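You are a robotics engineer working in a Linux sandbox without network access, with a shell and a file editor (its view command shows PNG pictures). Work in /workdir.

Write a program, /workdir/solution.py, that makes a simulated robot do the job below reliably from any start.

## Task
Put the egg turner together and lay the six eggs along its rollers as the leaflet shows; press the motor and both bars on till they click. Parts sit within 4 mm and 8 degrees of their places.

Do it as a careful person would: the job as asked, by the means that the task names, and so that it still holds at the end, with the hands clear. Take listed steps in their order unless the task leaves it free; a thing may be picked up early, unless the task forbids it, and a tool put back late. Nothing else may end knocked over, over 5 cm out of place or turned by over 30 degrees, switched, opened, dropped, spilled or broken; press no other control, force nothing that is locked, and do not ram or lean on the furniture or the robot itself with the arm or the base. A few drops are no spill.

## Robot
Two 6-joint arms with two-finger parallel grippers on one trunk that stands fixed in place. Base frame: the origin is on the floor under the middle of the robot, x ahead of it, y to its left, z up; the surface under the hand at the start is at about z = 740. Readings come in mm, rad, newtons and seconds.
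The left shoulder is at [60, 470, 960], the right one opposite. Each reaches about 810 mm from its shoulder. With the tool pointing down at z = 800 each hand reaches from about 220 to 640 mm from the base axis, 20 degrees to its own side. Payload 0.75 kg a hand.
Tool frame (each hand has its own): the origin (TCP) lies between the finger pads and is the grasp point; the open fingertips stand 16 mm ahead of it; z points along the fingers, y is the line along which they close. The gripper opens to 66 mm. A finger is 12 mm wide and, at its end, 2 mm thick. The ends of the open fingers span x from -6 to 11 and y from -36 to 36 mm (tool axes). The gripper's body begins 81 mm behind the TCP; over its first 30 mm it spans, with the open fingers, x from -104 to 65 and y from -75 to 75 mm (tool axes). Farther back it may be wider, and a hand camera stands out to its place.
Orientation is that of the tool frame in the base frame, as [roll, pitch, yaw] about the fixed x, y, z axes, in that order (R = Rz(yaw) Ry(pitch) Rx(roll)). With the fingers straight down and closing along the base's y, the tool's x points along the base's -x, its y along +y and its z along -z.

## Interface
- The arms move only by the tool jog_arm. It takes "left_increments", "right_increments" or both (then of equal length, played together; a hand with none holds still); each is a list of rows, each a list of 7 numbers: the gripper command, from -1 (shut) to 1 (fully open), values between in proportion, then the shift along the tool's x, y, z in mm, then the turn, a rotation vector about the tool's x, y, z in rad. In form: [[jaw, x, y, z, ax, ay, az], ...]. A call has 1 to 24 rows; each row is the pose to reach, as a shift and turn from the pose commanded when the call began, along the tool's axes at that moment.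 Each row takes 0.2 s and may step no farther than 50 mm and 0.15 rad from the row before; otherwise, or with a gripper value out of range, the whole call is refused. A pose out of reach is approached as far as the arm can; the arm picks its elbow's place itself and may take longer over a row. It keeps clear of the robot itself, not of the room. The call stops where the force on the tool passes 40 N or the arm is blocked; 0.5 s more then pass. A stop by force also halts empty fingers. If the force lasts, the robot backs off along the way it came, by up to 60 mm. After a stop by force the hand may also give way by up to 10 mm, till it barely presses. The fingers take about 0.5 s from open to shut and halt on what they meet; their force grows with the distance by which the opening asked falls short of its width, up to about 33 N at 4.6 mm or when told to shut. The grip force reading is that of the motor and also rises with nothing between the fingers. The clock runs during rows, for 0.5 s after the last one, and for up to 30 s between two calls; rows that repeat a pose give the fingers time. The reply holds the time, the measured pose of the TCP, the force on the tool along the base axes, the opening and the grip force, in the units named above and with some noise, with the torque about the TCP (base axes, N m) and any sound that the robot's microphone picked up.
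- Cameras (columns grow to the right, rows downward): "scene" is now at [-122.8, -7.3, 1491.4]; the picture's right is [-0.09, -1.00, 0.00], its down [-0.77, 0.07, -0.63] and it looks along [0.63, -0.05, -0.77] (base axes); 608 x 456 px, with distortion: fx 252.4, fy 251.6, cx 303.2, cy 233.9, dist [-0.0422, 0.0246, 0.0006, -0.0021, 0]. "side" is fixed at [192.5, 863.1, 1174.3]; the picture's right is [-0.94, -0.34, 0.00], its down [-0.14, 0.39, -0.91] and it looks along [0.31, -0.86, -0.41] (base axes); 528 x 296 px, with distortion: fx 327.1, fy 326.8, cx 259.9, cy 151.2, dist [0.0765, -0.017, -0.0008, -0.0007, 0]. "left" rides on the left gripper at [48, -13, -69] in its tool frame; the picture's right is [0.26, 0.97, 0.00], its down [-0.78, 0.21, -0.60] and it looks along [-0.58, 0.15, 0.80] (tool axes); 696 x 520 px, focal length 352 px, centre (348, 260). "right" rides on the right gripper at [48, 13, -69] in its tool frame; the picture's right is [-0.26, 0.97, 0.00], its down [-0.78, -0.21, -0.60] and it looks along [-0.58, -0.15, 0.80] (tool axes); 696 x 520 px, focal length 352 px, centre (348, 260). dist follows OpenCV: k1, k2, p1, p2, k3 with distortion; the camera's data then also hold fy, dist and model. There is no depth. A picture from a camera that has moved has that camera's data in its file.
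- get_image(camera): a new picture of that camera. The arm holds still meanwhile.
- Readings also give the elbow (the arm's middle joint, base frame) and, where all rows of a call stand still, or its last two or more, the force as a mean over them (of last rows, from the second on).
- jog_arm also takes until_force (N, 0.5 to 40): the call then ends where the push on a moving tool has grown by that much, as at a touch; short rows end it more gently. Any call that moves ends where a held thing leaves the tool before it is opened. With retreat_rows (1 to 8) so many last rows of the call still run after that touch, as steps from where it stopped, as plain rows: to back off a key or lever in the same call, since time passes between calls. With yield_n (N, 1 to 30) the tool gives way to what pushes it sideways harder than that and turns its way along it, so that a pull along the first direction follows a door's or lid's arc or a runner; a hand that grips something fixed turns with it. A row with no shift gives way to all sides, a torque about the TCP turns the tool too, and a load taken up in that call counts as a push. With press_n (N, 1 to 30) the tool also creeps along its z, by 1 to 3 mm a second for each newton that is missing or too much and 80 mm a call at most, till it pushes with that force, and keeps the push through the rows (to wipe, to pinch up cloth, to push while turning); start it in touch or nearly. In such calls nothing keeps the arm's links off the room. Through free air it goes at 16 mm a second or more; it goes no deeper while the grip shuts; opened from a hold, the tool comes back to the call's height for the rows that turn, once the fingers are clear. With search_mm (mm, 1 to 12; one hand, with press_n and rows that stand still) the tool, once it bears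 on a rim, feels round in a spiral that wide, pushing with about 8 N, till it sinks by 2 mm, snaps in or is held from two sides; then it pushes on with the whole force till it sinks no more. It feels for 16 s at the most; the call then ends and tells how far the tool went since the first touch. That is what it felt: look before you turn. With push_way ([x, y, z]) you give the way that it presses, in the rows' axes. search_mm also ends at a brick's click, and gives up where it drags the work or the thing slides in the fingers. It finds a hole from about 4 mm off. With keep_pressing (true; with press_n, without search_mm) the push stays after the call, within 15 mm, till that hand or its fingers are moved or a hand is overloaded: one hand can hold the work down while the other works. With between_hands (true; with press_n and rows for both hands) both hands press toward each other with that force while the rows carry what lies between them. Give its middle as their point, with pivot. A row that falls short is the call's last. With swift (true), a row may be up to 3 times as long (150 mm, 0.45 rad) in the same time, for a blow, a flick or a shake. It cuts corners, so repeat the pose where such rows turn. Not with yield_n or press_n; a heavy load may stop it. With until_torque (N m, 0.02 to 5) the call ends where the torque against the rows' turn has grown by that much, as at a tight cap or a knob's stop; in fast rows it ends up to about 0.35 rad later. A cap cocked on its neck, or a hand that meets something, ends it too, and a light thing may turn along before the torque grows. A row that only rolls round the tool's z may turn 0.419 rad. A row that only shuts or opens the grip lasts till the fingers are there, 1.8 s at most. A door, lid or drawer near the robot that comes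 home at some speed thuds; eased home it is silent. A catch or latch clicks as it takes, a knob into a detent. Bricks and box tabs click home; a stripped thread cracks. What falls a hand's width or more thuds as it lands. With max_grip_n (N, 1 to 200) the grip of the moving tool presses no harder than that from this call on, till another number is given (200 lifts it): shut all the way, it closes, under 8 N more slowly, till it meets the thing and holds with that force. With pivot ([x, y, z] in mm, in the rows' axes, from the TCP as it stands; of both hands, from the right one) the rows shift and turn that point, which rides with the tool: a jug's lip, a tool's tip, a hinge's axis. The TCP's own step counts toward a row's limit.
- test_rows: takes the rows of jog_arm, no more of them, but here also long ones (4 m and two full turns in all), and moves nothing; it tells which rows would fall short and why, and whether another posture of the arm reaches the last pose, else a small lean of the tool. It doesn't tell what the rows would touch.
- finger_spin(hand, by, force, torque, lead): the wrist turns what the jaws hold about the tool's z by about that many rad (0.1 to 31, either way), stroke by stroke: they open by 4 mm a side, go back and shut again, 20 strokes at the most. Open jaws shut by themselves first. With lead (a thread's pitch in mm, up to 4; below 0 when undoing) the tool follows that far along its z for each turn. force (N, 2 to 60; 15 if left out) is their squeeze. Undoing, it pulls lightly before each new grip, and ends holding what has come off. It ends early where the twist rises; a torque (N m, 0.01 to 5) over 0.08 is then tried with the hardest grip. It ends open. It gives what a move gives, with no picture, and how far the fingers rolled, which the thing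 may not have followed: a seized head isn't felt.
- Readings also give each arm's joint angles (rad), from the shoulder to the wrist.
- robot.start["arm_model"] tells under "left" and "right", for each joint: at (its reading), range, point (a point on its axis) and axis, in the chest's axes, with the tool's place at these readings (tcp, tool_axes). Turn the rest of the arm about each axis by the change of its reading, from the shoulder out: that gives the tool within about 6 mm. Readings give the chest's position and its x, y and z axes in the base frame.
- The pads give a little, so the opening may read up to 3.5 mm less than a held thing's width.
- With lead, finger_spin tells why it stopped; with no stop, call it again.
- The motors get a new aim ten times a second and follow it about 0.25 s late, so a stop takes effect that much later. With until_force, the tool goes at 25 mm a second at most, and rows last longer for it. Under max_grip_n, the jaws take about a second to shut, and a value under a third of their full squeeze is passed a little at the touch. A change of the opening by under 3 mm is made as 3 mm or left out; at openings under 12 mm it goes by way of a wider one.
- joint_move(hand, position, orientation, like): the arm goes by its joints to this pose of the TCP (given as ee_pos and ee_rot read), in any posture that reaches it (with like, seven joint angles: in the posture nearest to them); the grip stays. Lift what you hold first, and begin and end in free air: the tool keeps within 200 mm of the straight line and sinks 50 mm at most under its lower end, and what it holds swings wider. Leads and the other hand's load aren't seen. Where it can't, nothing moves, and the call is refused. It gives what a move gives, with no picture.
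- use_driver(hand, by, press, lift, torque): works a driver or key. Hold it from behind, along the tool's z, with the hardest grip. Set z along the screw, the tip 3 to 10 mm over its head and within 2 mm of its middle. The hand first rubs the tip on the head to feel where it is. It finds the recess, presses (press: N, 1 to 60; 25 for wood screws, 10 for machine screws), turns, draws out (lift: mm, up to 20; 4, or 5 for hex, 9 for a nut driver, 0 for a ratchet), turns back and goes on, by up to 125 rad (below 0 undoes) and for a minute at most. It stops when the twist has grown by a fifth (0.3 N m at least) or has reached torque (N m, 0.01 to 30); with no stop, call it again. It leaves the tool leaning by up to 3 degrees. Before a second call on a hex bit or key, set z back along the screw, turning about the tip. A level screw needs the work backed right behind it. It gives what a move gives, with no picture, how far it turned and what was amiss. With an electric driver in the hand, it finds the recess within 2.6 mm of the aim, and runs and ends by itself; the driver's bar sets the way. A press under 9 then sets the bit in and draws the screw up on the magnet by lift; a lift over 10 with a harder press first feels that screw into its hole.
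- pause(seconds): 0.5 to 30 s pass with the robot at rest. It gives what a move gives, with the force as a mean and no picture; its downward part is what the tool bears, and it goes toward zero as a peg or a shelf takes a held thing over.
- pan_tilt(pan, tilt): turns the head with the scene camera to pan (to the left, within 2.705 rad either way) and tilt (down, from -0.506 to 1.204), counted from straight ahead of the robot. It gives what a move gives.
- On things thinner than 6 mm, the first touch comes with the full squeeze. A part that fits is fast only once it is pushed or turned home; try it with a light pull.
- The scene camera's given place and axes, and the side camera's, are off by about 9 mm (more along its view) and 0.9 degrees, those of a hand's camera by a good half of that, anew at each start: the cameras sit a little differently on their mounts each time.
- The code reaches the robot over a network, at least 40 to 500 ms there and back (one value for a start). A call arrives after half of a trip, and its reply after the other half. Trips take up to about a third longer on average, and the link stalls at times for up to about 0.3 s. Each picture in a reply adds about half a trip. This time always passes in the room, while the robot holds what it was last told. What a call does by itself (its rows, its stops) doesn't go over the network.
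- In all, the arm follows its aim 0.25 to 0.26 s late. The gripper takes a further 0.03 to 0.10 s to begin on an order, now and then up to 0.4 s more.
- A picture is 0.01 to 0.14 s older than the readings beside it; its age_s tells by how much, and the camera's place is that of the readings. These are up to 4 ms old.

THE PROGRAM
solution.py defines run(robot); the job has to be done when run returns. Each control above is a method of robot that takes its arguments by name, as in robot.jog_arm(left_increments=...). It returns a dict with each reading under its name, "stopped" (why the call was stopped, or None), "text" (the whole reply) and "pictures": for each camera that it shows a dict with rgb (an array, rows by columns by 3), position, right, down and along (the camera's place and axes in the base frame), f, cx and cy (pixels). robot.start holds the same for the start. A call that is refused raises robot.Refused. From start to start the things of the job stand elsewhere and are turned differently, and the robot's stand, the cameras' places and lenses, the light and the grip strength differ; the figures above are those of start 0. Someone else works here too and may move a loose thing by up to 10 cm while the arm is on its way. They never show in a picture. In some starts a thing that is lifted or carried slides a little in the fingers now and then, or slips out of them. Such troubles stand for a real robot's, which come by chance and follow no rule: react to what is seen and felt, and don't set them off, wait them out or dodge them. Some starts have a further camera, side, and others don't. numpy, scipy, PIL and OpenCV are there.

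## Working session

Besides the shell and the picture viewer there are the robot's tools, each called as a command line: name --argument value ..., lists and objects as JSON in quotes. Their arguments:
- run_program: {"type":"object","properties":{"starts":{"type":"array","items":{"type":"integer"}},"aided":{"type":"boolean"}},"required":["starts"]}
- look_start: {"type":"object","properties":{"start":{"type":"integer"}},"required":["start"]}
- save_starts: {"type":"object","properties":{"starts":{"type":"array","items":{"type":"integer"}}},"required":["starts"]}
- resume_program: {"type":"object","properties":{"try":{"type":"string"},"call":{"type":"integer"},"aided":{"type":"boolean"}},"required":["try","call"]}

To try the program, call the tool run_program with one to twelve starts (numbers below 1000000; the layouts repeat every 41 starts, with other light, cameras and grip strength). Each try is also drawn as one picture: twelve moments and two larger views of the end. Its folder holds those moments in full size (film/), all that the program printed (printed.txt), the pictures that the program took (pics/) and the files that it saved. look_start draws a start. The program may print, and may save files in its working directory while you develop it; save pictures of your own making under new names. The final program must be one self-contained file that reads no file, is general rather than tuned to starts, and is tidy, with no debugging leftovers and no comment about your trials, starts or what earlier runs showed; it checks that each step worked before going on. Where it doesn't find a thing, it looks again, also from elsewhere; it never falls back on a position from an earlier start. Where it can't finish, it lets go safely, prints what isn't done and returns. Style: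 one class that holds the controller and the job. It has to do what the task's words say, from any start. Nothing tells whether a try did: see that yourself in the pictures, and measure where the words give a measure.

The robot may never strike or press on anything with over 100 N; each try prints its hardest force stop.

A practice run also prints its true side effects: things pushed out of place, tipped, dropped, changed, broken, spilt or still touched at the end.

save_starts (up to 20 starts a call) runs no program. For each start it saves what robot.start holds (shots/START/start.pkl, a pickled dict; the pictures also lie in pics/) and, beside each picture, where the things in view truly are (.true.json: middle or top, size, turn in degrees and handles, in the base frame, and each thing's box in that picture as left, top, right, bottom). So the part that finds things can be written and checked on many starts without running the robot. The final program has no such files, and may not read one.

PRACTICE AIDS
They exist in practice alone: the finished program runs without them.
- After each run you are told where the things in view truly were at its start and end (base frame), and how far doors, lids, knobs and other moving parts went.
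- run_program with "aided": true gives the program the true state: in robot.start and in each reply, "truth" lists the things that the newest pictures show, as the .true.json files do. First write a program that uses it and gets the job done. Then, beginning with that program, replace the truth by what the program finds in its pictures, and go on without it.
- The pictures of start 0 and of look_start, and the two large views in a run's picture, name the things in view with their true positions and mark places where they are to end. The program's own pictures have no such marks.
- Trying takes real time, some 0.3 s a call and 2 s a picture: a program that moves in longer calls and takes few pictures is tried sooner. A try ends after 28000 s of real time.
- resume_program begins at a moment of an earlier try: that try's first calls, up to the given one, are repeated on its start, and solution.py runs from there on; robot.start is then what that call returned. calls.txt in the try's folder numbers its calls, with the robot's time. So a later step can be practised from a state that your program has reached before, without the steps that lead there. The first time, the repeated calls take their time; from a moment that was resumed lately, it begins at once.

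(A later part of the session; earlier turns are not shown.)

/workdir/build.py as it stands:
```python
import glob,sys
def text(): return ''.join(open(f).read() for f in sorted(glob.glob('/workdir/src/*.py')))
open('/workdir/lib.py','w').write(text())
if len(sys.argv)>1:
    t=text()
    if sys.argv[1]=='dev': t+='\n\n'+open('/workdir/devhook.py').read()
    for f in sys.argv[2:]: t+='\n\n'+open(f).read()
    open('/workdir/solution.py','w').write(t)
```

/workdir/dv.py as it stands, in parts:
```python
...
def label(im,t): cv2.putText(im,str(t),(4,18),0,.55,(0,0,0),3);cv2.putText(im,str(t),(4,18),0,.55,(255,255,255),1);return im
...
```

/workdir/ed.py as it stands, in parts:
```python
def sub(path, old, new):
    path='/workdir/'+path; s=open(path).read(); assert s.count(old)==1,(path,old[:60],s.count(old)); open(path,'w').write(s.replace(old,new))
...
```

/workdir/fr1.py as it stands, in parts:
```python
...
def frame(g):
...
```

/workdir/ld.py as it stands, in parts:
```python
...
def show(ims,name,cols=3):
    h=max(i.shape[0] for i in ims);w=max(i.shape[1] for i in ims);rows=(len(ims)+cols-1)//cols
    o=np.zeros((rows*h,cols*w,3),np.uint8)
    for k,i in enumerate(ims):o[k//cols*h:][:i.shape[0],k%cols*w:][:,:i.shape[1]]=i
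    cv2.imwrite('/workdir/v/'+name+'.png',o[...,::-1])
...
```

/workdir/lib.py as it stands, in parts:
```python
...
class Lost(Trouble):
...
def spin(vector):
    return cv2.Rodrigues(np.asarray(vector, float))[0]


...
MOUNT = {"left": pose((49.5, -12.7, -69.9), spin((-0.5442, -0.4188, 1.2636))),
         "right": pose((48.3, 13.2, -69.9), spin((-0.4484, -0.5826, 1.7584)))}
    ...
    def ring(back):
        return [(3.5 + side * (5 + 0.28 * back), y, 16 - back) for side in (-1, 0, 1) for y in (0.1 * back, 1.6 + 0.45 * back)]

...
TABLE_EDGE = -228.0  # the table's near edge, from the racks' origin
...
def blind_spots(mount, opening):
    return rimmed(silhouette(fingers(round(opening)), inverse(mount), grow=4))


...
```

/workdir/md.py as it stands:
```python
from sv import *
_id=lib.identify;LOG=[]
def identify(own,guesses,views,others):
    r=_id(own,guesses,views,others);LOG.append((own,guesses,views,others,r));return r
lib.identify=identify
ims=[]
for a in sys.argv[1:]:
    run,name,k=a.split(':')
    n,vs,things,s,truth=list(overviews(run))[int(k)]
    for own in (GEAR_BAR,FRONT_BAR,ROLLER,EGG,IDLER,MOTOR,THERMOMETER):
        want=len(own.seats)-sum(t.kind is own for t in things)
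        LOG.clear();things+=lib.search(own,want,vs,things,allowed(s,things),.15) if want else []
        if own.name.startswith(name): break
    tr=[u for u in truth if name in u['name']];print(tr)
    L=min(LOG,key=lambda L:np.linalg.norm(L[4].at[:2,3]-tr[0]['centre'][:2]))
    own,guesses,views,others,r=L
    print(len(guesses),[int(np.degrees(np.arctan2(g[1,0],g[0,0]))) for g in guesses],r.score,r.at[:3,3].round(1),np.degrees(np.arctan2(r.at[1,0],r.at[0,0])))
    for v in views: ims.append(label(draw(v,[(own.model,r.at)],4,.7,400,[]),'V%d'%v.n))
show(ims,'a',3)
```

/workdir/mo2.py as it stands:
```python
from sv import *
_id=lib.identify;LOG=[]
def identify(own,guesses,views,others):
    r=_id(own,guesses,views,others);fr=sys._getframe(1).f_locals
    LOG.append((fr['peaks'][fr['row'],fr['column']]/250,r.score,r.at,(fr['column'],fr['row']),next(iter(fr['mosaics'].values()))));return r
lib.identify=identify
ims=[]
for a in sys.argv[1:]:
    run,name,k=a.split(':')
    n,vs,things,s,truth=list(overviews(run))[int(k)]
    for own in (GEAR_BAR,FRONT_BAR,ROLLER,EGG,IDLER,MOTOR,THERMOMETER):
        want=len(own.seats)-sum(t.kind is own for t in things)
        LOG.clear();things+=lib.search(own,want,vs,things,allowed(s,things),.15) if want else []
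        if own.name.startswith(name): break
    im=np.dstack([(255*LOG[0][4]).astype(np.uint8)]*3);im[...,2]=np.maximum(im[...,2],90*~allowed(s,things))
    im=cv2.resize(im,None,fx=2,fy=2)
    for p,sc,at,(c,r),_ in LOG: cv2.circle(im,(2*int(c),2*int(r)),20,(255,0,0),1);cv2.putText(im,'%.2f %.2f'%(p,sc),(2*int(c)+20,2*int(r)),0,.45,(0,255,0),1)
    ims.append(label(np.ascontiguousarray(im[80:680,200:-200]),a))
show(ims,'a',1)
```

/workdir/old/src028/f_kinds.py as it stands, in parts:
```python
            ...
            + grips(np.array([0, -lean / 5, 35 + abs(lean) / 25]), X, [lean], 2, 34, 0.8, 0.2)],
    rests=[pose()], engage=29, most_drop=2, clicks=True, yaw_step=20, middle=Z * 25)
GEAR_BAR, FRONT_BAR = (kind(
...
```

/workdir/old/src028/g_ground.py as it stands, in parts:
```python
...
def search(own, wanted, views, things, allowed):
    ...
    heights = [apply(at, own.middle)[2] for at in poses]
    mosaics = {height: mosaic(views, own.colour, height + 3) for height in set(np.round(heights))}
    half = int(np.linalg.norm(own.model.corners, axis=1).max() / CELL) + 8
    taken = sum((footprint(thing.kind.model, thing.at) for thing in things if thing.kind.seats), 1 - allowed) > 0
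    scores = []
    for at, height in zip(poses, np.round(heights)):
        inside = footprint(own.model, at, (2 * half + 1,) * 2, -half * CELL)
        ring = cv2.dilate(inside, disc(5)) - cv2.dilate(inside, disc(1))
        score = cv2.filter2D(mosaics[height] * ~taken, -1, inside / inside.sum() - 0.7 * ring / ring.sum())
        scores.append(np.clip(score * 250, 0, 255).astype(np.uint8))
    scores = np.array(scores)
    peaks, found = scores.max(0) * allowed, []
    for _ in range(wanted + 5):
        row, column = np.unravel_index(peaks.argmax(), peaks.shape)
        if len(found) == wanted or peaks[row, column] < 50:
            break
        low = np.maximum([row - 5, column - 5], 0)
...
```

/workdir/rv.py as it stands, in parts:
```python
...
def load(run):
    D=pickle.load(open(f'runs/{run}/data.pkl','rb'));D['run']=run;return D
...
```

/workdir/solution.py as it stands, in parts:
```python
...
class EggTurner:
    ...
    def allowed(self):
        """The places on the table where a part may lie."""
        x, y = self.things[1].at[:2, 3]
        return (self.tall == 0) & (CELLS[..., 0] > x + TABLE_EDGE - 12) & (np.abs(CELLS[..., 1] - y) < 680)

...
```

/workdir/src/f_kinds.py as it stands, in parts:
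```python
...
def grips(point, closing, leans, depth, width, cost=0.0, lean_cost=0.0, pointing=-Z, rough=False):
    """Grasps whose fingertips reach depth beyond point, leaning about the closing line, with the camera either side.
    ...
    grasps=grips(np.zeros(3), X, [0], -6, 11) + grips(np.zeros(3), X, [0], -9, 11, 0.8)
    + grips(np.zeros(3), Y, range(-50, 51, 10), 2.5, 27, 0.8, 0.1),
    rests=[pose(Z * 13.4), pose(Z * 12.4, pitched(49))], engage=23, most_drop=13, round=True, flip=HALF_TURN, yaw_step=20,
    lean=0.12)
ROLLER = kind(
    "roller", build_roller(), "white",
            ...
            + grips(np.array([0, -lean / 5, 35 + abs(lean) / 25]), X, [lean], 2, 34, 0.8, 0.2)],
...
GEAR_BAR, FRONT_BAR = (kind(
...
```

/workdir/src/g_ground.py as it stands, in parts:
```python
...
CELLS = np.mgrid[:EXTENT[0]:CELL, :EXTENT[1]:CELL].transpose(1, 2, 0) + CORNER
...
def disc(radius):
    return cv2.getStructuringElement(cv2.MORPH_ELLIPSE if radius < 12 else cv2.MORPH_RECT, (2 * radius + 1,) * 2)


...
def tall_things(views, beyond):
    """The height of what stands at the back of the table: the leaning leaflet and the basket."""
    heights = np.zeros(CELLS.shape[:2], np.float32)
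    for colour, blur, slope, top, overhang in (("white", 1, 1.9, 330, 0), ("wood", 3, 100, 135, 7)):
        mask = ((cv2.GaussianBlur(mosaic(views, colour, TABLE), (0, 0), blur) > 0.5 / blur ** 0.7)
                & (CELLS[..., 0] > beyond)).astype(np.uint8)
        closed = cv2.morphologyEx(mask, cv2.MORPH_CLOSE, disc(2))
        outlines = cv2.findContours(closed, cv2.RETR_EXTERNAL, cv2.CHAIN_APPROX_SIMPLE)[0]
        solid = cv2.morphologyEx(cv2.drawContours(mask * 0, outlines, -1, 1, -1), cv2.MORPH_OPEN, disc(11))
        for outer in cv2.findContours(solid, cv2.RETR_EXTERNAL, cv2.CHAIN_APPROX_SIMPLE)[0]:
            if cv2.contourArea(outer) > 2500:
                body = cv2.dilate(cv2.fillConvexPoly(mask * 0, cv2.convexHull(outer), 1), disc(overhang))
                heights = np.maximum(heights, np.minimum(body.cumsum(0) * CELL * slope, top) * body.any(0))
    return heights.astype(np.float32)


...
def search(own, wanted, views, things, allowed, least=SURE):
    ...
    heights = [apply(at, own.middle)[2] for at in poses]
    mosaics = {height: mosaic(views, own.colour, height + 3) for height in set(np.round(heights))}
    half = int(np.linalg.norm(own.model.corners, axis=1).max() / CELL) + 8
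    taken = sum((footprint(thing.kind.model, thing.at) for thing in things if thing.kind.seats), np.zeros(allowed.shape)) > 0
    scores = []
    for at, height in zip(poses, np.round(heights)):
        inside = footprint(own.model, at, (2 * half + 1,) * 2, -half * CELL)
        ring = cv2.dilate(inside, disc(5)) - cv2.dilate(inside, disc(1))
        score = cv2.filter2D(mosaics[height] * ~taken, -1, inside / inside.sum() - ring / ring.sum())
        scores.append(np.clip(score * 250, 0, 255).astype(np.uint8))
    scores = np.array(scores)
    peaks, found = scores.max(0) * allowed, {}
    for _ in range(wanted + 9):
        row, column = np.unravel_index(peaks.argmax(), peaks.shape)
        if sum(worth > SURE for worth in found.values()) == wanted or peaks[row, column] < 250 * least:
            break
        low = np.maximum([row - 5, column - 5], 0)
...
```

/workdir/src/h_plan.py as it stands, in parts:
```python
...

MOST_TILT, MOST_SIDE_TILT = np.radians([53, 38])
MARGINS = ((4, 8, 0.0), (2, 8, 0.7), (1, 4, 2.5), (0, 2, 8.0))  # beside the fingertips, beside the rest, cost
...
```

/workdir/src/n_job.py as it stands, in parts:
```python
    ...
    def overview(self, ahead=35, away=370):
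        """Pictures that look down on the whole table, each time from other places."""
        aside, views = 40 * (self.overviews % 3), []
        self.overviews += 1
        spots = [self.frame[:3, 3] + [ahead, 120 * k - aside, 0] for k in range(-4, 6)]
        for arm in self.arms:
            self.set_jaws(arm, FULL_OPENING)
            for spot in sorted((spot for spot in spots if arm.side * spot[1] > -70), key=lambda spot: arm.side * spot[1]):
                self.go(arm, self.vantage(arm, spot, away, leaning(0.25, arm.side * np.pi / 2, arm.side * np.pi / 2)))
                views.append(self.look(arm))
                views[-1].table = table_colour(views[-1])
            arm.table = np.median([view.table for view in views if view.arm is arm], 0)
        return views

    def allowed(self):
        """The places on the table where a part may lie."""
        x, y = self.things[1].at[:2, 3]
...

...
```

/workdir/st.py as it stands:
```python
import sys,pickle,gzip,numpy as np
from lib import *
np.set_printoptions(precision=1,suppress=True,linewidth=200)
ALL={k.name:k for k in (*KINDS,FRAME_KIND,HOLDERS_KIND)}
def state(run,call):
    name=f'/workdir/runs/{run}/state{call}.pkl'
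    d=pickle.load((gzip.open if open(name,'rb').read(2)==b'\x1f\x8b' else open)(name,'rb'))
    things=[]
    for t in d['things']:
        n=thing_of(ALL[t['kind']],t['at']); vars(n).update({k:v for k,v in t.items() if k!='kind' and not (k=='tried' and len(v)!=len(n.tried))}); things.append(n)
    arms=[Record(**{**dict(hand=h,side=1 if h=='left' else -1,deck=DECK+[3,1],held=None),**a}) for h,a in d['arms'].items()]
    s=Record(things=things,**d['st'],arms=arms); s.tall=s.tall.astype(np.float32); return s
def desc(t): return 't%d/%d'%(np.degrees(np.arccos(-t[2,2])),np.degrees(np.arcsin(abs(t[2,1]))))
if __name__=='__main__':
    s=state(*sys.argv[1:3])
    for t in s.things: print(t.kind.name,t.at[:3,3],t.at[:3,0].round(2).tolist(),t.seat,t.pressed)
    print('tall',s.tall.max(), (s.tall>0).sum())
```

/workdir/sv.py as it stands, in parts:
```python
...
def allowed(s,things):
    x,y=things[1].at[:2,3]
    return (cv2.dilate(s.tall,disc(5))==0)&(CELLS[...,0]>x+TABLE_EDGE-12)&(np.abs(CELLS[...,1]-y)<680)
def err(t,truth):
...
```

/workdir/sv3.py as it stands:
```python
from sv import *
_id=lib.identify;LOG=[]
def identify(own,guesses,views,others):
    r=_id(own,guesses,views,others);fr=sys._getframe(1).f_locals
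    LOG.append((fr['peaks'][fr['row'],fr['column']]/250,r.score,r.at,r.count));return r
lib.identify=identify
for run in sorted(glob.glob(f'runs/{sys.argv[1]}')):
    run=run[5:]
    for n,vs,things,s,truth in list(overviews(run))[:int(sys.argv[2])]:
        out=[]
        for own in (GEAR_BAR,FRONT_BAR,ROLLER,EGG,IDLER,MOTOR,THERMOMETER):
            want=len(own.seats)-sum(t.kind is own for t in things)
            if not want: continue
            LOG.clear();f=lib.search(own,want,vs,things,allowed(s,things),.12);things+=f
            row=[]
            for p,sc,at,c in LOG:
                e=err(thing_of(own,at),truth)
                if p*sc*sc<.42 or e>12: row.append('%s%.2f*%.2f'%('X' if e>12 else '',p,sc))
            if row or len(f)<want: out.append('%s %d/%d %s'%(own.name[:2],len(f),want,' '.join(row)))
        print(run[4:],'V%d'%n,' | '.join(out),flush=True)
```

View /workdir/v/a.png

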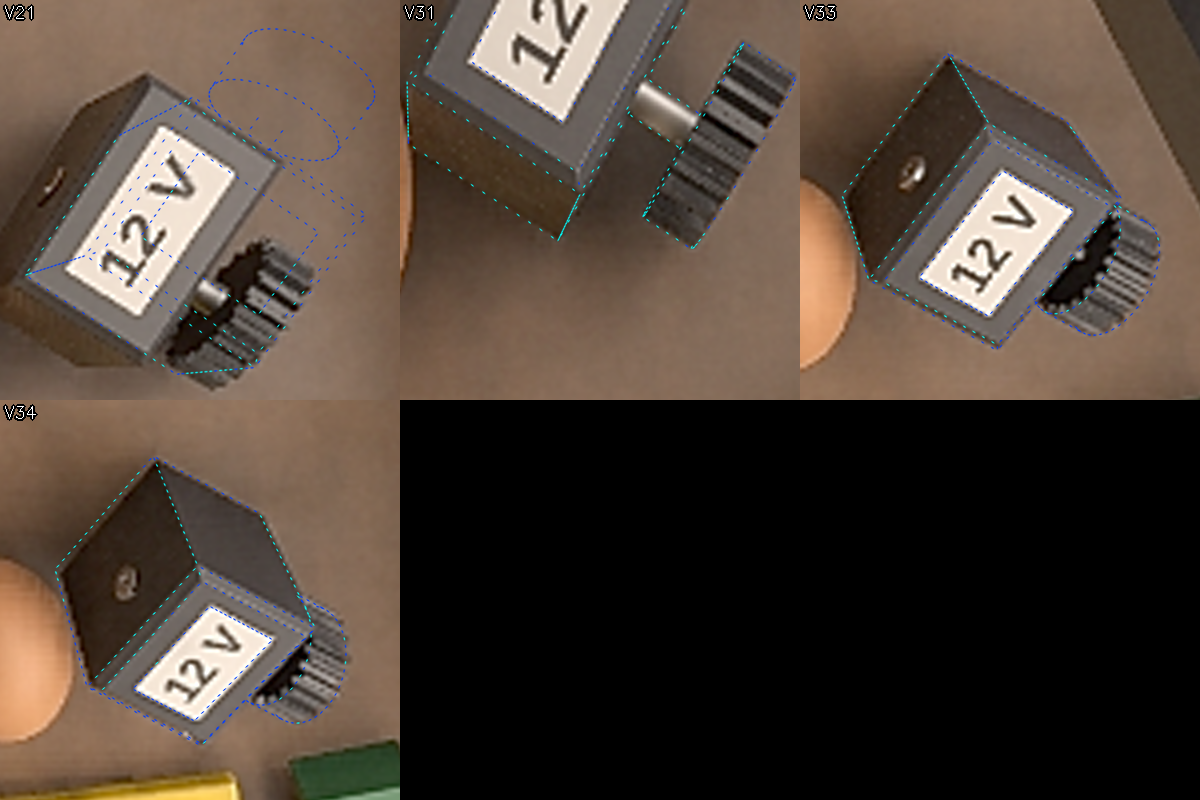

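```bash
cd /workdir && cat ed.py && python - <<'EOF'
from ed import *
sub('src/g_ground.py','inside / inside.sum() - 0.7 * ring / ring.sum()','inside / inside.sum() - ring / ring.sum()')
sub('src/n_job.py','''        return (self.tall == 0) & (CELLS[..., 0] > x + TABLE_EDGE - 12) & (np.abs(CELLS[..., 1] - y) < 680)''','''        return (cv2.dilate(self.tall, disc(5)) == 0) & (CELLS[..., 0] > x + TABLE_EDGE - 12) & (np.abs(CELLS[..., 1] - y) < 680)''')
sub('sv.py','(s.tall==0)','(cv2.dilate(s.tall,disc(5))==0)')
sub('src/f_kinds.py','yaw_step=20, middle=Z * 25)','yaw_step=20, middle=Z * 33)')
EOF
python build.py; grep -n "middle" src/*.py | cut -c1-170
(python sv3.py '033*' 1 > /tmp/a.txt &  python sv3.py '034*' 2 > /tmp/b.txt; wait; cat /tmp/a.txt /tmp/b.txt)
```

```text
def sub(path, old, new):
    path='/workdir/'+path; s=open(path).read(); assert s.count(old)==1,(path,old[:60],s.count(old)); open(path,'w').write(s.replace(old,new))
def cut(path, start, end, new):
    path='/workdir/'+path; s=open(path).read(); assert s.count(start)==1,(path,start,s.count(start)); a=s.index(start); b=s.index(end,a+1) if end else len(s); open(path,'w').write(s[:a]+new+s[b:])
src/b_shape.py:46:                middle = apply(at, X * (x0 + (x1 - x0) * share))
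src/b_shape.py:47:                piece.walls.append([*middle, *at[:3, 0], r0 + (r1 - r0) * share, (r1 - r0) / (x1 - x0), 0])
src/b_shape.py:61:    middles = np.array([(c.min(0) + c.max(0)) / 2 for c in corners])
src/b_shape.py:62:    radii = np.array([np.linalg.norm(c - m, axis=1).max() for c, m in zip(corners, middles)])
src/b_shape.py:63:    return Record(faces=faces, middles=middles, radii=radii)
src/b_shape.py:83:    gaps = np.linalg.norm(points[:, None] - solids.middles, axis=2) - solids.radii
src/b_shape.py:94:    rays, to_middle = unit(points - eye), solids.middles - eye
src/b_shape.py:95:    aside = (to_middle ** 2).sum(1) - (rays @ to_middle.T) ** 2
src/b_shape.py:110:    middle, axis, radius, slope = model.walls[:, :3], model.walls[:, 3:6], model.walls[:, 6:7], model.walls[:, 7:8]
src/b_shape.py:111:    ahead = ((eye - middle) * axis).sum(1, keepdims=True)
src/b_shape.py:112:    toward = eye - middle - ahead * axis
src/b_shape.py:119:        points = middle + radius * out
src/c_vision.py:87:    before, middle, after = strength[:, :-2], strength[:, 1:-1], strength[:, 2:]
src/c_vision.py:88:    peak = (middle >= before) & (middle > after) & (middle > 1.2) & (sample(view.blocked, path[:, 1:-1]) == 0)
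src/c_vision.py:89:    where = steps[1:-1] + 0.5 * (before - after) / np.minimum(before - 2 * middle + after, -1e-6)
src/c_vision.py:90:    return np.where(peak, where, 0), np.where(peak, np.minimum(middle / 8, 1), 0)
src/f_kinds.py:39:                    yaw_step=30, middle=np.zeros(3), body=model, long=False,
src/f_kinds.py:72:    rests=[pose()], engage=29, most_drop=2, clicks=True, yaw_step=20, middle=Z * 33)
src/f_kinds.py:77:    rests=[pose()], engage=12, most_drop=2, flip=HALF_TURN, clicks=True, yaw_step=4, middle=Z * 10, long=True, leeway=5.5,
src/f_kinds.py:85:    engage=26, most_drop=14, round=True, middle=X * 6, leeway=10, lean=0.1)
src/f_kinds.py:93:FRAME_KIND = kind("frame", FRAME, "yellow", [], [], [pose()], 0, 0, yaw_step=5, middle=Z * FLOOR)
src/f_kinds.py:94:HOLDERS_KIND = kind("holders", HOLDERS, "wood", [], [], [pose()], 0, 0, yaw_step=360, middle=Z * FLOOR)
src/g_ground.py:152:    away = np.linalg.norm(views[-1].camera[:3, 3] - apply(at, own.middle))
src/g_ground.py:227:    """All the ways in which a part may lie, with its middle over the origin."""
src/g_ground.py:232:    return [shifted(at, apply(at, own.middle) * [-1, -1, 0] + Z * TABLE) for at in poses]
src/g_ground.py:238:    heights = [apply(at, own.middle)[2] for at in poses]
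src/n_job.py:81:        own, middle = thing.kind, apply(thing.at, thing.kind.middle)
src/n_job.py:82:        guesses = [thing.at, pose(middle) @ HALF_TURN @ pose(-middle) @ thing.at]
src/n_job.py:84:            poses = np.array([shifted(at, middle * [1, 1, 0]) for at in lying(own)])
src/n_job.py:365:        """Press a part home: in its middle, and if it does not click there, toward its ends too."""
start10 V13 
start21 V12 
start3 V12 
start33 V12 
start39 V12 
start4 V12 
start7 V12 eg 6/6 X0.87*0.99 X0.85*0.99 X0.78*1.00 X0.76*0.97 X0.74*1.00 X0.70*1.00 | mo 1/1 X0.78*0.93 | th 1/1 X0.89*0.78
start9 V12 
start0 V12 mo 1/1 0.58*0.85
start0 V97 
start11 V16 
start11 V27 
start13 V12 
start13 V41 
start14 V13 
start14 V144 
start15 V12 th 1/1 X0.57*0.53 0.52*0.85
start15 V23 th 1/1 X0.62*0.69 X0.60*0.45 X0.58*0.54 X0.58*0.51 X0.56*0.38 0.54*0.88
start19 V12 mo 1/1 X0.58*0.47
start19 V24 mo 1/1 X0.69*0.45
start2 V12 
start29 V12 id 3/3 0.74*0.72 0.52*0.70 | mo 1/1 X0.62*0.89
start29 V23 id 3/3 0.57*0.81
```

```bash
cd /workdir && python mo2.py 034_start15:thermo:1 034_start19:motor:1 && cp v/a.png v/b.png && python md.py 034_start19:motor:0 034_start19:motor:1 034_start29:motor:0
```

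```text
[{'name': 'turner motor', 'centre': [301.0, -253.0, 761.0], 'size': [44.0, 56.0, 42.0], 'yaw': -133.0, 'tilt': 0, 'foot_top_z': [740.0, 782.0]}]
18 [-40, -59, -19, 140, 119, 40, 0, -80, 100, -140, 180, 59, 20, 80, -160, -100, 160, -120] 0.8675630206246085 [ 306.8 -262.   738.5] -44.15046949976036
[{'name': 'turner motor', 'centre': [301.0, -253.0, 761.0], 'size': [44.0, 56.0, 42.0], 'yaw': -133.0, 'tilt': 0, 'foot_top_z': [740.0, 782.0]}]
18 [-40, -59, -19, 80, 140, 59, 180, -160, 100, -80, 160, 40, 119, -140, 0, 20, -120, -100] 0.9181005181410075 [ 308.1 -262.4  741.5] -44.33305575555723
[{'name': 'turner motor', 'centre': [390.0, -178.0, 761.0], 'size': [44.0, 56.0, 42.0], 'yaw': 123.0, 'tilt': 0, 'foot_top_z': [740.0, 782.0]}]
18 [-160, -140, 20, 40, 180, -59, 59, 100, 80, -40, 119, 160, -80, -120, 140, 0, -100, -19] 0.8877762489584788 [ 382.6 -182.2  741.2] 32.96396694671907
```

View /workdir/v/b.png

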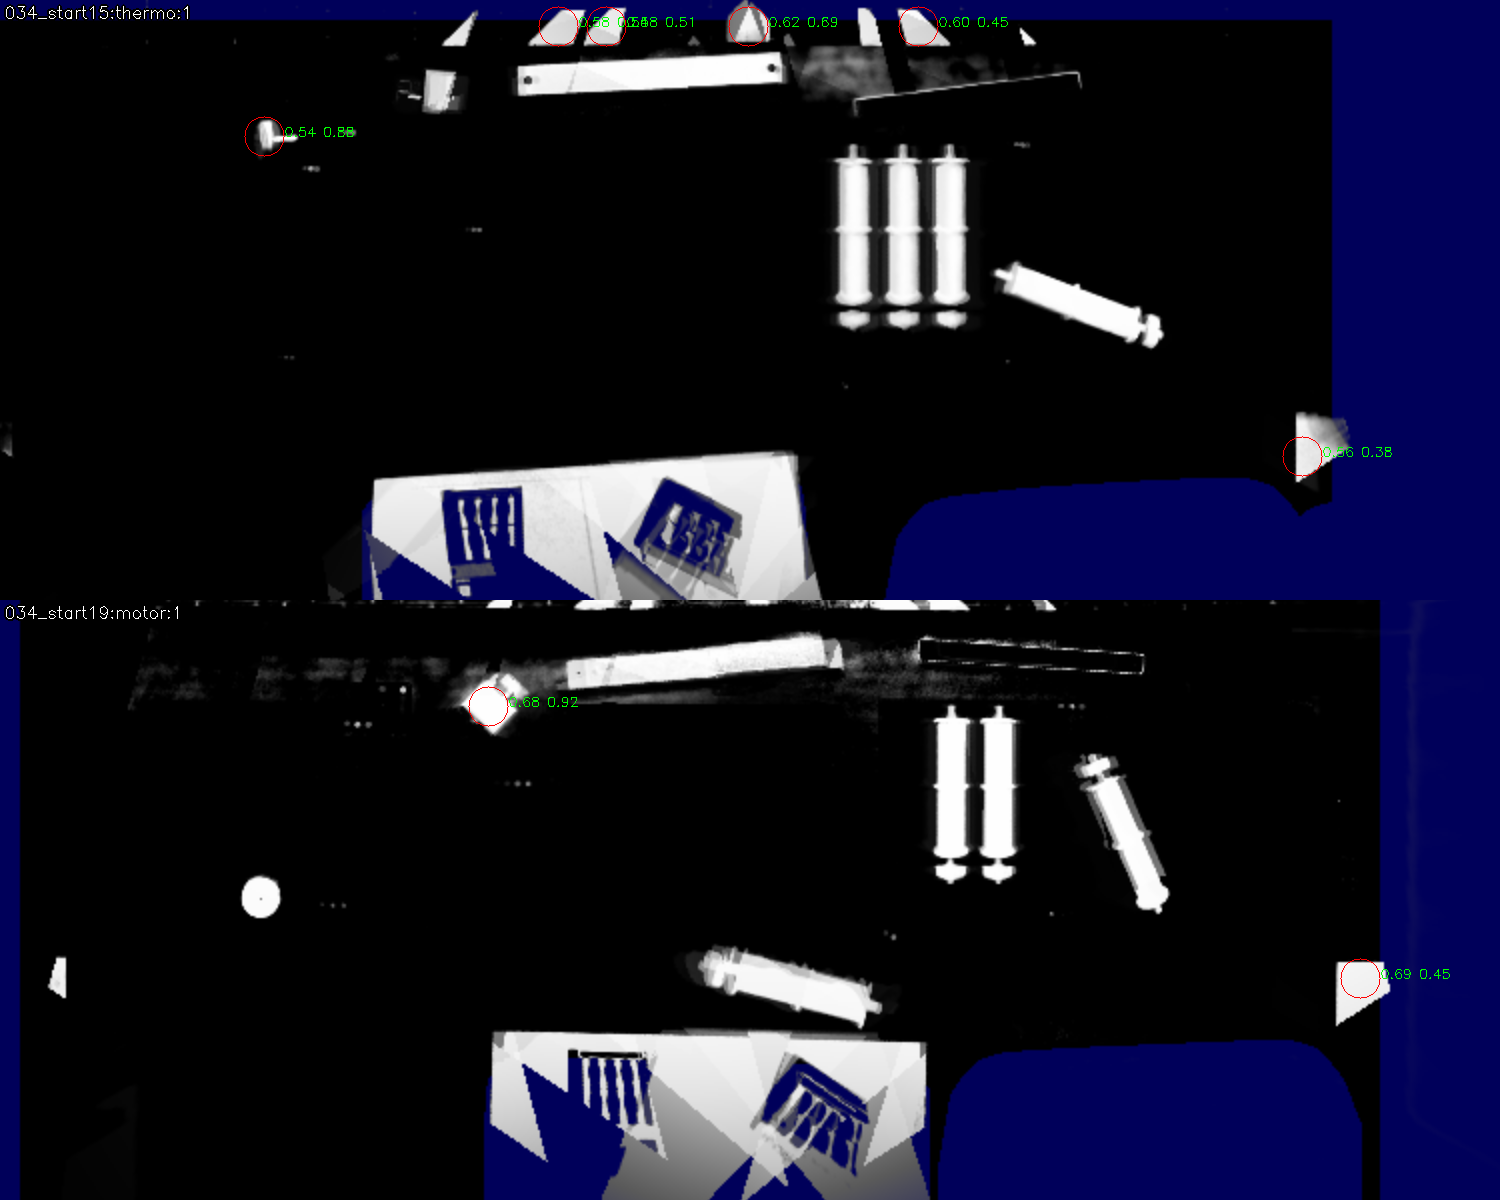

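View /workdir/v/a.png

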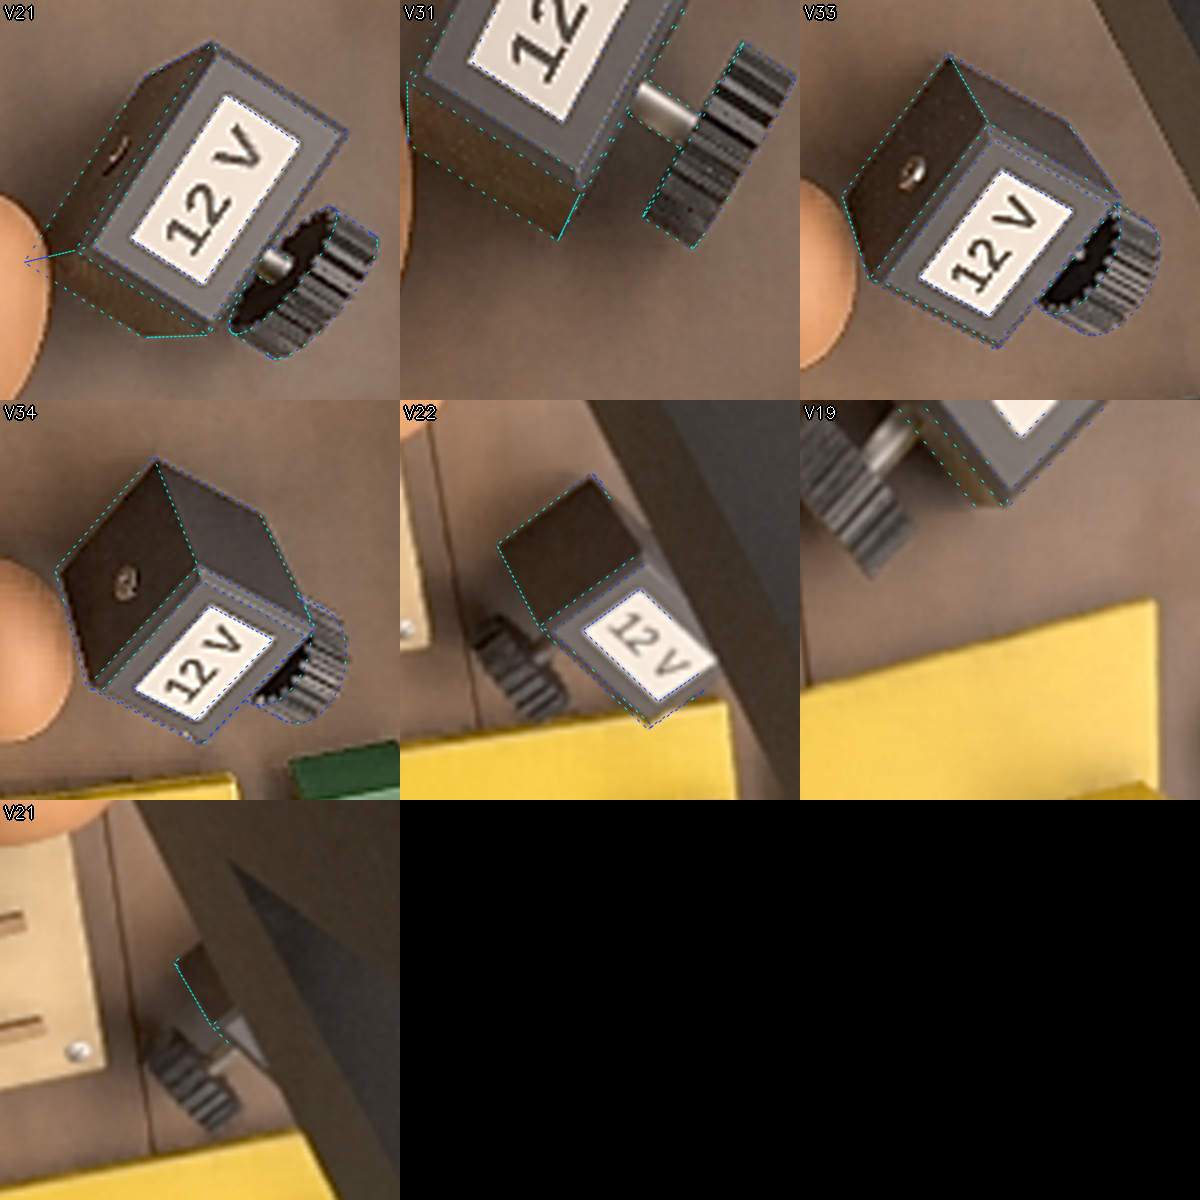

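```bash
cd /workdir && python - <<'EOF'
from sv import *
ims=[]
for hand in ('left','right'):
    for op in (66,30,0):
        m=blind_spots(MOUNT[hand],op);print(hand,op,m.mean())
        ims.append(label(cv2.resize(np.dstack([255-200*m]*3).astype(np.uint8),None,fx=.5,fy=.5),hand+str(op)))
show(ims,'a',3)
EOF
```

```text
left 66 0.3056476569407604
left 30 0.4040340406719717
left 0 0.4980106100795756
right 66 0.30943854995579134
right 30 0.41410256410256413
right 0 0.5154481653404067
```

View /workdir/v/a.png

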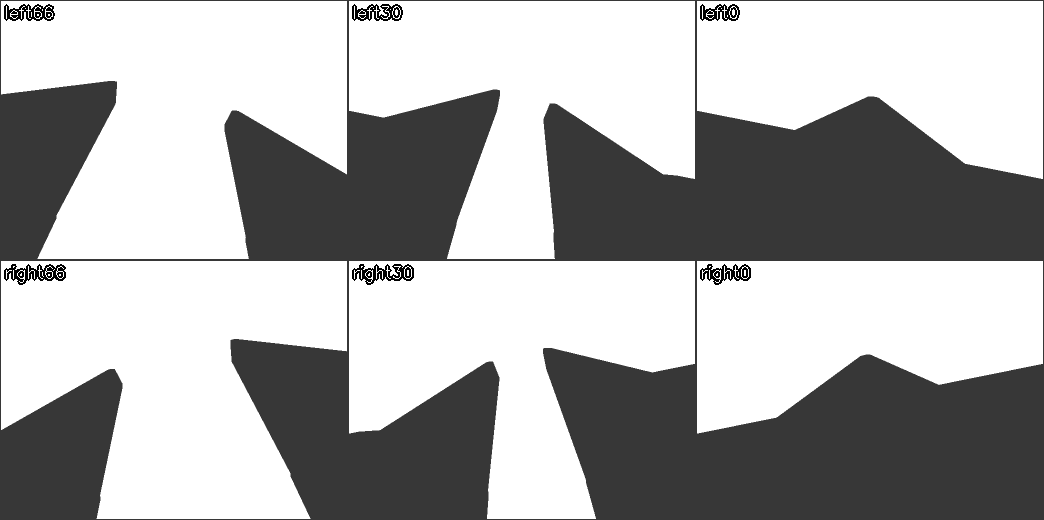

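```bash
cd /workdir && python - <<'EOF'
from ed import *
sub('src/n_job.py','aside, views = 40 * (self.overviews % 3), []','aside, views = 28 * (self.overviews % 3), []')
sub('src/n_job.py','[ahead, 120 * k - aside, 0] for k in range(-4, 6)]','[ahead, y - aside, 0] for y in range(-480, 620, 84)]')
EOF
python build.py; cat why.py pt.py; python why.py 034_start15 188 idler; sed -n 60,161p src/a_math.py
```

```text
from st import *
import sys
run,call,name=sys.argv[1:4]
s=state(run,call);own=[k for k in KINDS if k.name.startswith(name)][0]
print('frame',s.frame[:3,3])
for t in s.things:
    if t.kind is own:
        print(t.at[:3,3],t.at[:3,0].round(2).tolist(),t.seat)
        if t.seat is None:
            g=ground_of(s.tall,s.things,t)
            print('   near',[(o.kind.name,o.at[:3,3].round().tolist()) for o in s.things if o is not t and np.linalg.norm((o.at-t.at)[:2,3])<90])
            for h in s.arms:
                p=approaches(own,t.at,h,g,own.grasps);k=np.argmin([x.cost for x in p]);print('   pick',h.hand,k,'%.1f'%p[k].cost,desc(p[k].tool),'l%.1f'%p[k].lift, 'n',sum(x.cost<60 for x in p))
                for j,seat in enumerate(own.seats):
                    if all(o.seat!=j for o in s.things if o.kind is own):
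                        p=approaches(own,s.frame@seat,h,g,own.grasps,(own.least_drop,own.most_drop));k=np.argmin([x.cost for x in p]);print('      place',j,k,'%.1f'%p[k].cost,desc(p[k].tool),'l%.1f'%p[k].lift,'n',sum(x.cost<60 for x in p))
from st import *
import time,resource
def sim(s,verbose=True):
    things,tall=s.things,s.tall;out=[]
    for own in KINDS:
        for n in range(14):
            if sum(t.kind is own and t.seat is not None for t in things)==len(own.seats): break
            t0=time.time();m=plan(own,things,tall,s.arms)
            if m is None: print('  ',own.name,'NONE',[t.at[:3,3].round() for t in things if t.kind is own and t.seat is None]);break
            if verbose or m.cost>8 or time.time()-t0>3: print('   %s %s%s %s->%s g%d c%.1f pick[%.1f %s o%d] place[%.1f %s o%d l%.1f] %.1fs'%(m.thing.kind.name[:5],m.arm.hand[0],'*' if m.thing.seat is not None else '',m.thing.at[:2,3].round(),m.seat if m.seat is not None else m.goal[:3,3].round(),m.grasp,m.cost,m.pick.cost,desc(m.pick.tool),m.pick.opening,m.place.cost,desc(m.place.tool),m.place.opening,m.place.lift,time.time()-t0))
            m.thing.at=m.goal;m.thing.seat=m.seat
if __name__=='__main__':
    for a in sys.argv[1:]:
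        run,call=a.split('@');s=state(run,call);print(a,s.frame[:3,3]);sim(s,False)
    print('MB',resource.getrusage(resource.RUSAGE_SELF).ru_maxrss//1024)
frame [458.1 -98.5 740. ]
[517.2 -84.1 769.5] [1.0, 0.02, 0.0] 1
[687.6 222.8 755.6] [-0.14, 0.68, -0.72] None
   near []
   pick left 8 141.9 t48/36 l12.9 n 0
      place 0 0 inf t0/0 l0.0 n 0
   pick right 0 inf t46/46 l0.0 n 0
      place 0 2 0.3 t7/0 l1.0 n 24
[514.5 -28.1 768. ] [1.0, 0.0, -0.0] 2
    return points @ at[:3, :3].T + at[:3, 3]


def shifted(at, by):
    return pose(at[:3, 3] + by, at[:3, :3])


def nudged(at, step):
    """Shift a pose and turn it about its own origin, both along the outer axes."""
    return pose(at[:3, 3] + step[:3], spin(step[3:]) @ at[:3, :3])


def offset(start, end):
    """The step that nudges start onto end."""
    return np.r_[end[:3, 3] - start[:3, 3], turn_of(end[:3, :3] @ start[:3, :3].T)]


def along(axis, up=Z):
    """Axes whose x is axis and whose z is as near to up as that allows."""
    axis = unit(np.asarray(axis, float))
    side = np.cross(up, axis)
    side = unit(side if np.linalg.norm(side) > 1e-6 else np.cross(axis, X if abs(axis[0]) < 0.9 else Y))
    return np.c_[axis, side, np.cross(axis, side)]


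# ---------------------------------------------------------------- arm kinematics

LOWEST = np.array([-3.05, -1.81, 0.21, -3.05, 0.05, -3.05])
HIGHEST = np.array([3.05, 1.22, 3.1, 3.05, 2.19, 3.05])
WORK_LOWEST = np.array([-1.0, -1.0, 0.45, -1.6, 0.3, -2.85])
WORK_HIGHEST = np.array([1.7, 1.21, 2.7, 1.6, 2.05, 2.85])
SHOULDER = {"left": np.array([60.0, 470, 960]), "right": np.array([60.0, -470, 960])}
MIRROR = {"left": np.array([-1, 1, 1, -1, 1, -1]), "right": np.ones(6)}
UPPER_ARM, FOREARM, HAND_LENGTH = np.array([60.0, 0, 300]), 300.0, 199.7


def forward(hand, joints):
    q = joints * MIRROR[hand]
    upper = spin(Z * q[0]) @ spin(Y * q[1])
    fore = upper @ spin(Y * q[2])
    tool = fore @ spin(Z * q[3]) @ spin(Y * q[4]) @ spin(Z * q[5])
    return pose(SHOULDER[hand] + upper @ UPPER_ARM + fore[:, 2] * FOREARM + tool[:, 2] * HAND_LENGTH, tool)


def backward(hand, tools):
    """Elbow-up joint angles for one tool pose or a stack of them; NaN where out of reach."""
    wrist = tools[..., :3, 3] - tools[..., :3, 2] * HAND_LENGTH - SHOULDER[hand]
    span, upper = np.linalg.norm(wrist, axis=-1), np.linalg.norm(UPPER_ARM)
    yaw = np.arctan2(wrist[..., 1], wrist[..., 0])
    dip = np.arccos(wrist[..., 2] / span)
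    with np.errstate(invalid="ignore"):
        shoulder = dip - np.arccos((upper ** 2 + span ** 2 - FOREARM ** 2) / (2 * upper * span))
        fore = dip + np.arccos((FOREARM ** 2 + span ** 2 - upper ** 2) / (2 * FOREARM * span))
    shoulder = shoulder - np.arctan2(UPPER_ARM[0], UPPER_ARM[2])
    cy, sy, cf, sf = np.cos(yaw), np.sin(yaw), np.cos(fore), np.sin(fore)
    rows = [np.stack(r, -1) for r in ((cy * cf, sy * cf, -sf), (-sy, cy, 0 * cy), (cy * sf, sy * sf, cf))]
    m = np.stack(rows, -2) @ tools[..., :3, :3]
    wrist_joints = (np.arctan2(m[..., 1, 2], m[..., 0, 2]), np.arccos(np.clip(m[..., 2, 2], -1, 1)),
                    np.arctan2(m[..., 2, 1], -m[..., 2, 0]))
    return np.stack([yaw, shoulder, fore - shoulder, *wrist_joints], -1) * MIRROR[hand]


def jacobian(hand, joints):
    """How the tool moves (mm, rad) for each joint."""
    now = forward(hand, joints)
    return np.array([offset(now, forward(hand, joints + 1e-5 * e)) / 1e-5 for e in np.eye(6)]).T


def pose_for(arm, joints):
    """Where the tool truly is at these readings of the joints."""
    return shifted(forward(arm.hand, joints + arm.zero), arm.base)


def joints_for(arm, tools):
    """What the joints read with the tool truly at a pose, or at each of several."""
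    return backward(arm.hand, pose(-arm.base) @ tools) - arm.zero


def strain(arm, tools):
    """How awkward tool poses are for an arm; infinite where it cannot work."""
    q = joints_for(arm, tools)
    room = np.minimum(q - WORK_LOWEST, WORK_HIGHEST - q)
    with np.errstate(invalid="ignore"):
        cost = (np.maximum(1 - room / [0.3, 0.12, 0.3, 0.5, 0.3, 0.5], 0) ** 2 * [1, 2, 1, 1, 1, 1]).sum(-1)
        return np.where((room > 0).all(-1), cost + 0.1 * q[..., 3] ** 2, np.inf)


def wobble(arm, tools):
    """Strain for fine work: a nearly straight elbow also magnifies the scatter of the arm's aim."""
    bend = joints_for(arm, tools)[..., 2] - np.arctan2(UPPER_ARM[0], UPPER_ARM[2])
    return strain(arm, tools) + np.nan_to_num(0.3 / np.tan(np.clip(bend, 0.2, np.pi / 2)) ** 2)


SOFTNESS = np.array([0.8, 4, 4, 1.2, 5, 2.3]) / 1000  # a joint's friction is all there after so long a move


def lag(hand, joints, sense):
    """How far the joints rest beyond their command, by sag and by friction against the sense of their last motion."""
    reach = np.linalg.norm(forward(hand, joints)[:2, 3] - SHOULDER[hand][:2])
    band = np.array([2.8, 1 + 0.035 * reach, 7, 3.2, 3.7, 4.7])
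    sag = np.array([0, max(3, 0.025 * reach - 7.5) + band[1], 5.5 * np.sin(joints[1] + joints[2]), 0, 1.3, 0])
    return (sag - band * sense) / 1000
```

```bash
cd /workdir && python - <<'EOF'
from ed import *
sub('src/f_kinds.py','''    + grips(np.zeros(3), Y, range(-50, 51, 10), 2.5, 27, 0.8, 0.1),
''','''    + grips(np.zeros(3), Y, range(-50, 51, 10), 2.5, 27, 0.8, 0.1)
    + [grasp for skew in np.radians([25, 50, 75])
       for grasp in grips(np.zeros(3), spin(Z * skew) @ Y, range(0, 181, 20), 6, 26, 8, rough=True)],
''')
sub('src/h_plan.py','np.radians([53, 38])','np.radians([57, 38])')
EOF
python build.py; python why.py 034_start15 188 idler; time python pt.py 034_start15@188; ls runs/034_start13/state*|head -30 | tr '\n' ' '
```

```text
frame [458.1 -98.5 740. ]
[517.2 -84.1 769.5] [1.0, 0.02, 0.0] 1
[687.6 222.8 755.6] [-0.14, 0.68, -0.72] None
   near []
   pick left 51 1.7 t35/8 l0.0 n 7
      place 0 0 inf t0/0 l0.0 n 0
   pick right 0 inf t46/46 l0.0 n 0
      place 0 2 0.3 t7/0 l1.0 n 66
[514.5 -28.1 768. ] [1.0, 0.0, -0.0] 2
034_start15@188 [458.1 -98.5 740. ]
   idler l [688. 223.]->[419. -19. 761.] g51 c17.4 pick[1.7 t35/8 o39] place[1.1 t29/9 o40 l0.5] 6.3s
   rolle r* [ 440. -113.]->0 g1 c8.6 pick[0.1 t0/0 o40] place[0.0 t0/0 o40 l0.5] 0.6s
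   therm l [698. 568.]->[279. 101. 760.] g18 c17.3 pick[1.7 t35/12 o55] place[0.0 t0/0 o52 l0.5] 2.3s
MB 211
runs/034_start13/state131.pkl runs/034_start13/state163.pkl runs/034_start13/state212.pkl runs/034_start13/state256.pkl runs/034_start13/state298.pkl runs/034_start13/state340.pkl runs/034_start13/state384.pkl runs/034_start13/state426.pkl runs/034_start13/state62.pkl runs/034_start13/state96.pkl 
real	0m19.973s
user	0m19.752s
sys	0m0.211s
```

```bash
cd /workdir && cat tm.py; grep -n "basket" -r shots/11/*.json | head -3 | cut -c1-300; python - <<'EOF'
import json,glob
for s in (11,15,0,4):
    for f in glob.glob(f'/workdir/shots/{s}/**/*.true.json',recursive=True):
        d=json.load(open(f))
        d=d if isinstance(d,list) else d.get('things',d)
        for t in d:
            if 'basket' in t['name'] : print(s,t)
EOF
```

```text
from st import *
from ld import show
import rv
ims=[]
for a in sys.argv[1:]:
    run,call=a.split('@');s=state(run,call);D=rv.load(run)
    vs=[rv.view(D,n) for n in range(len(D['views'])) if D['views'][n]['call']<=int(call) and not D['views'][n]['things']][-12:]
    for v in vs:
        arm=[x for x in s.arms if x.hand==v.hand][0];d=D['views'][v.n];v.camera=pose_for(arm,d['read'])@arm.mount;v.table=table_colour(v)
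    places=np.dstack([CELLS,np.full(CELLS.shape[:2],TABLE)]).astype(np.float32);tot,w=0,1e-3
    for v in vs:
        ah=apply(inverse(v.camera).astype(np.float32),places);sp=pixels(ah);wt=(sample(v.blocked,sp)==0)*((v.camera[2,3]-TABLE)/np.linalg.norm(ah,axis=2))**8
        tot=tot+wt[...,None]*sample(v.rgb,sp);w=w+wt
    im=(255*np.clip(tot/w[...,None]/255,0,1)**.7).astype(np.uint8)
    for lvl,c in((1,(255,0,0)),(130,(0,0,255))):
        cs=cv2.findContours((s.tall>lvl).astype(np.uint8),cv2.RETR_LIST,cv2.CHAIN_APPROX_NONE)[0];im=np.ascontiguousarray(im);cv2.drawContours(im,cs,-1,c,1)
    ims.append(rv.label(np.ascontiguousarray(im[::-1,::-1][:330,100:-100]),a))
show(ims,'a',2)grep: shots/11/*.json: No such file or directory
```

```bash
cd /workdir && python - <<'EOF'
s=open('tm.py').read()
s=s.replace("    places=np.dstack","    s.tall=tall_things(vs,s.frame[0,3]+170)\n    places=np.dstack").replace("im[::-1,::-1][:330,100:-100]),a))","cv2.resize(im[::-1,::-1][20:200,120:-330],None,fx=1.5,fy=1.5)),a))")
open('tm.py','w').write(s)
from ed import *
sub('src/g_ground.py','cv2.MORPH_OPEN, disc(11))','cv2.MORPH_OPEN, disc(12))')
EOF
python build.py; python tm.py $(for r in 034_start11 034_start15 034_start0 034_start29 033_start4 033_start39 033_start7 034_start2; do echo -n "$r@$(ls runs/$r/state* | sed 's/.*state//;s/.pkl//' | sort -n | head -1) "; done)
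```

```text
(no output)
```

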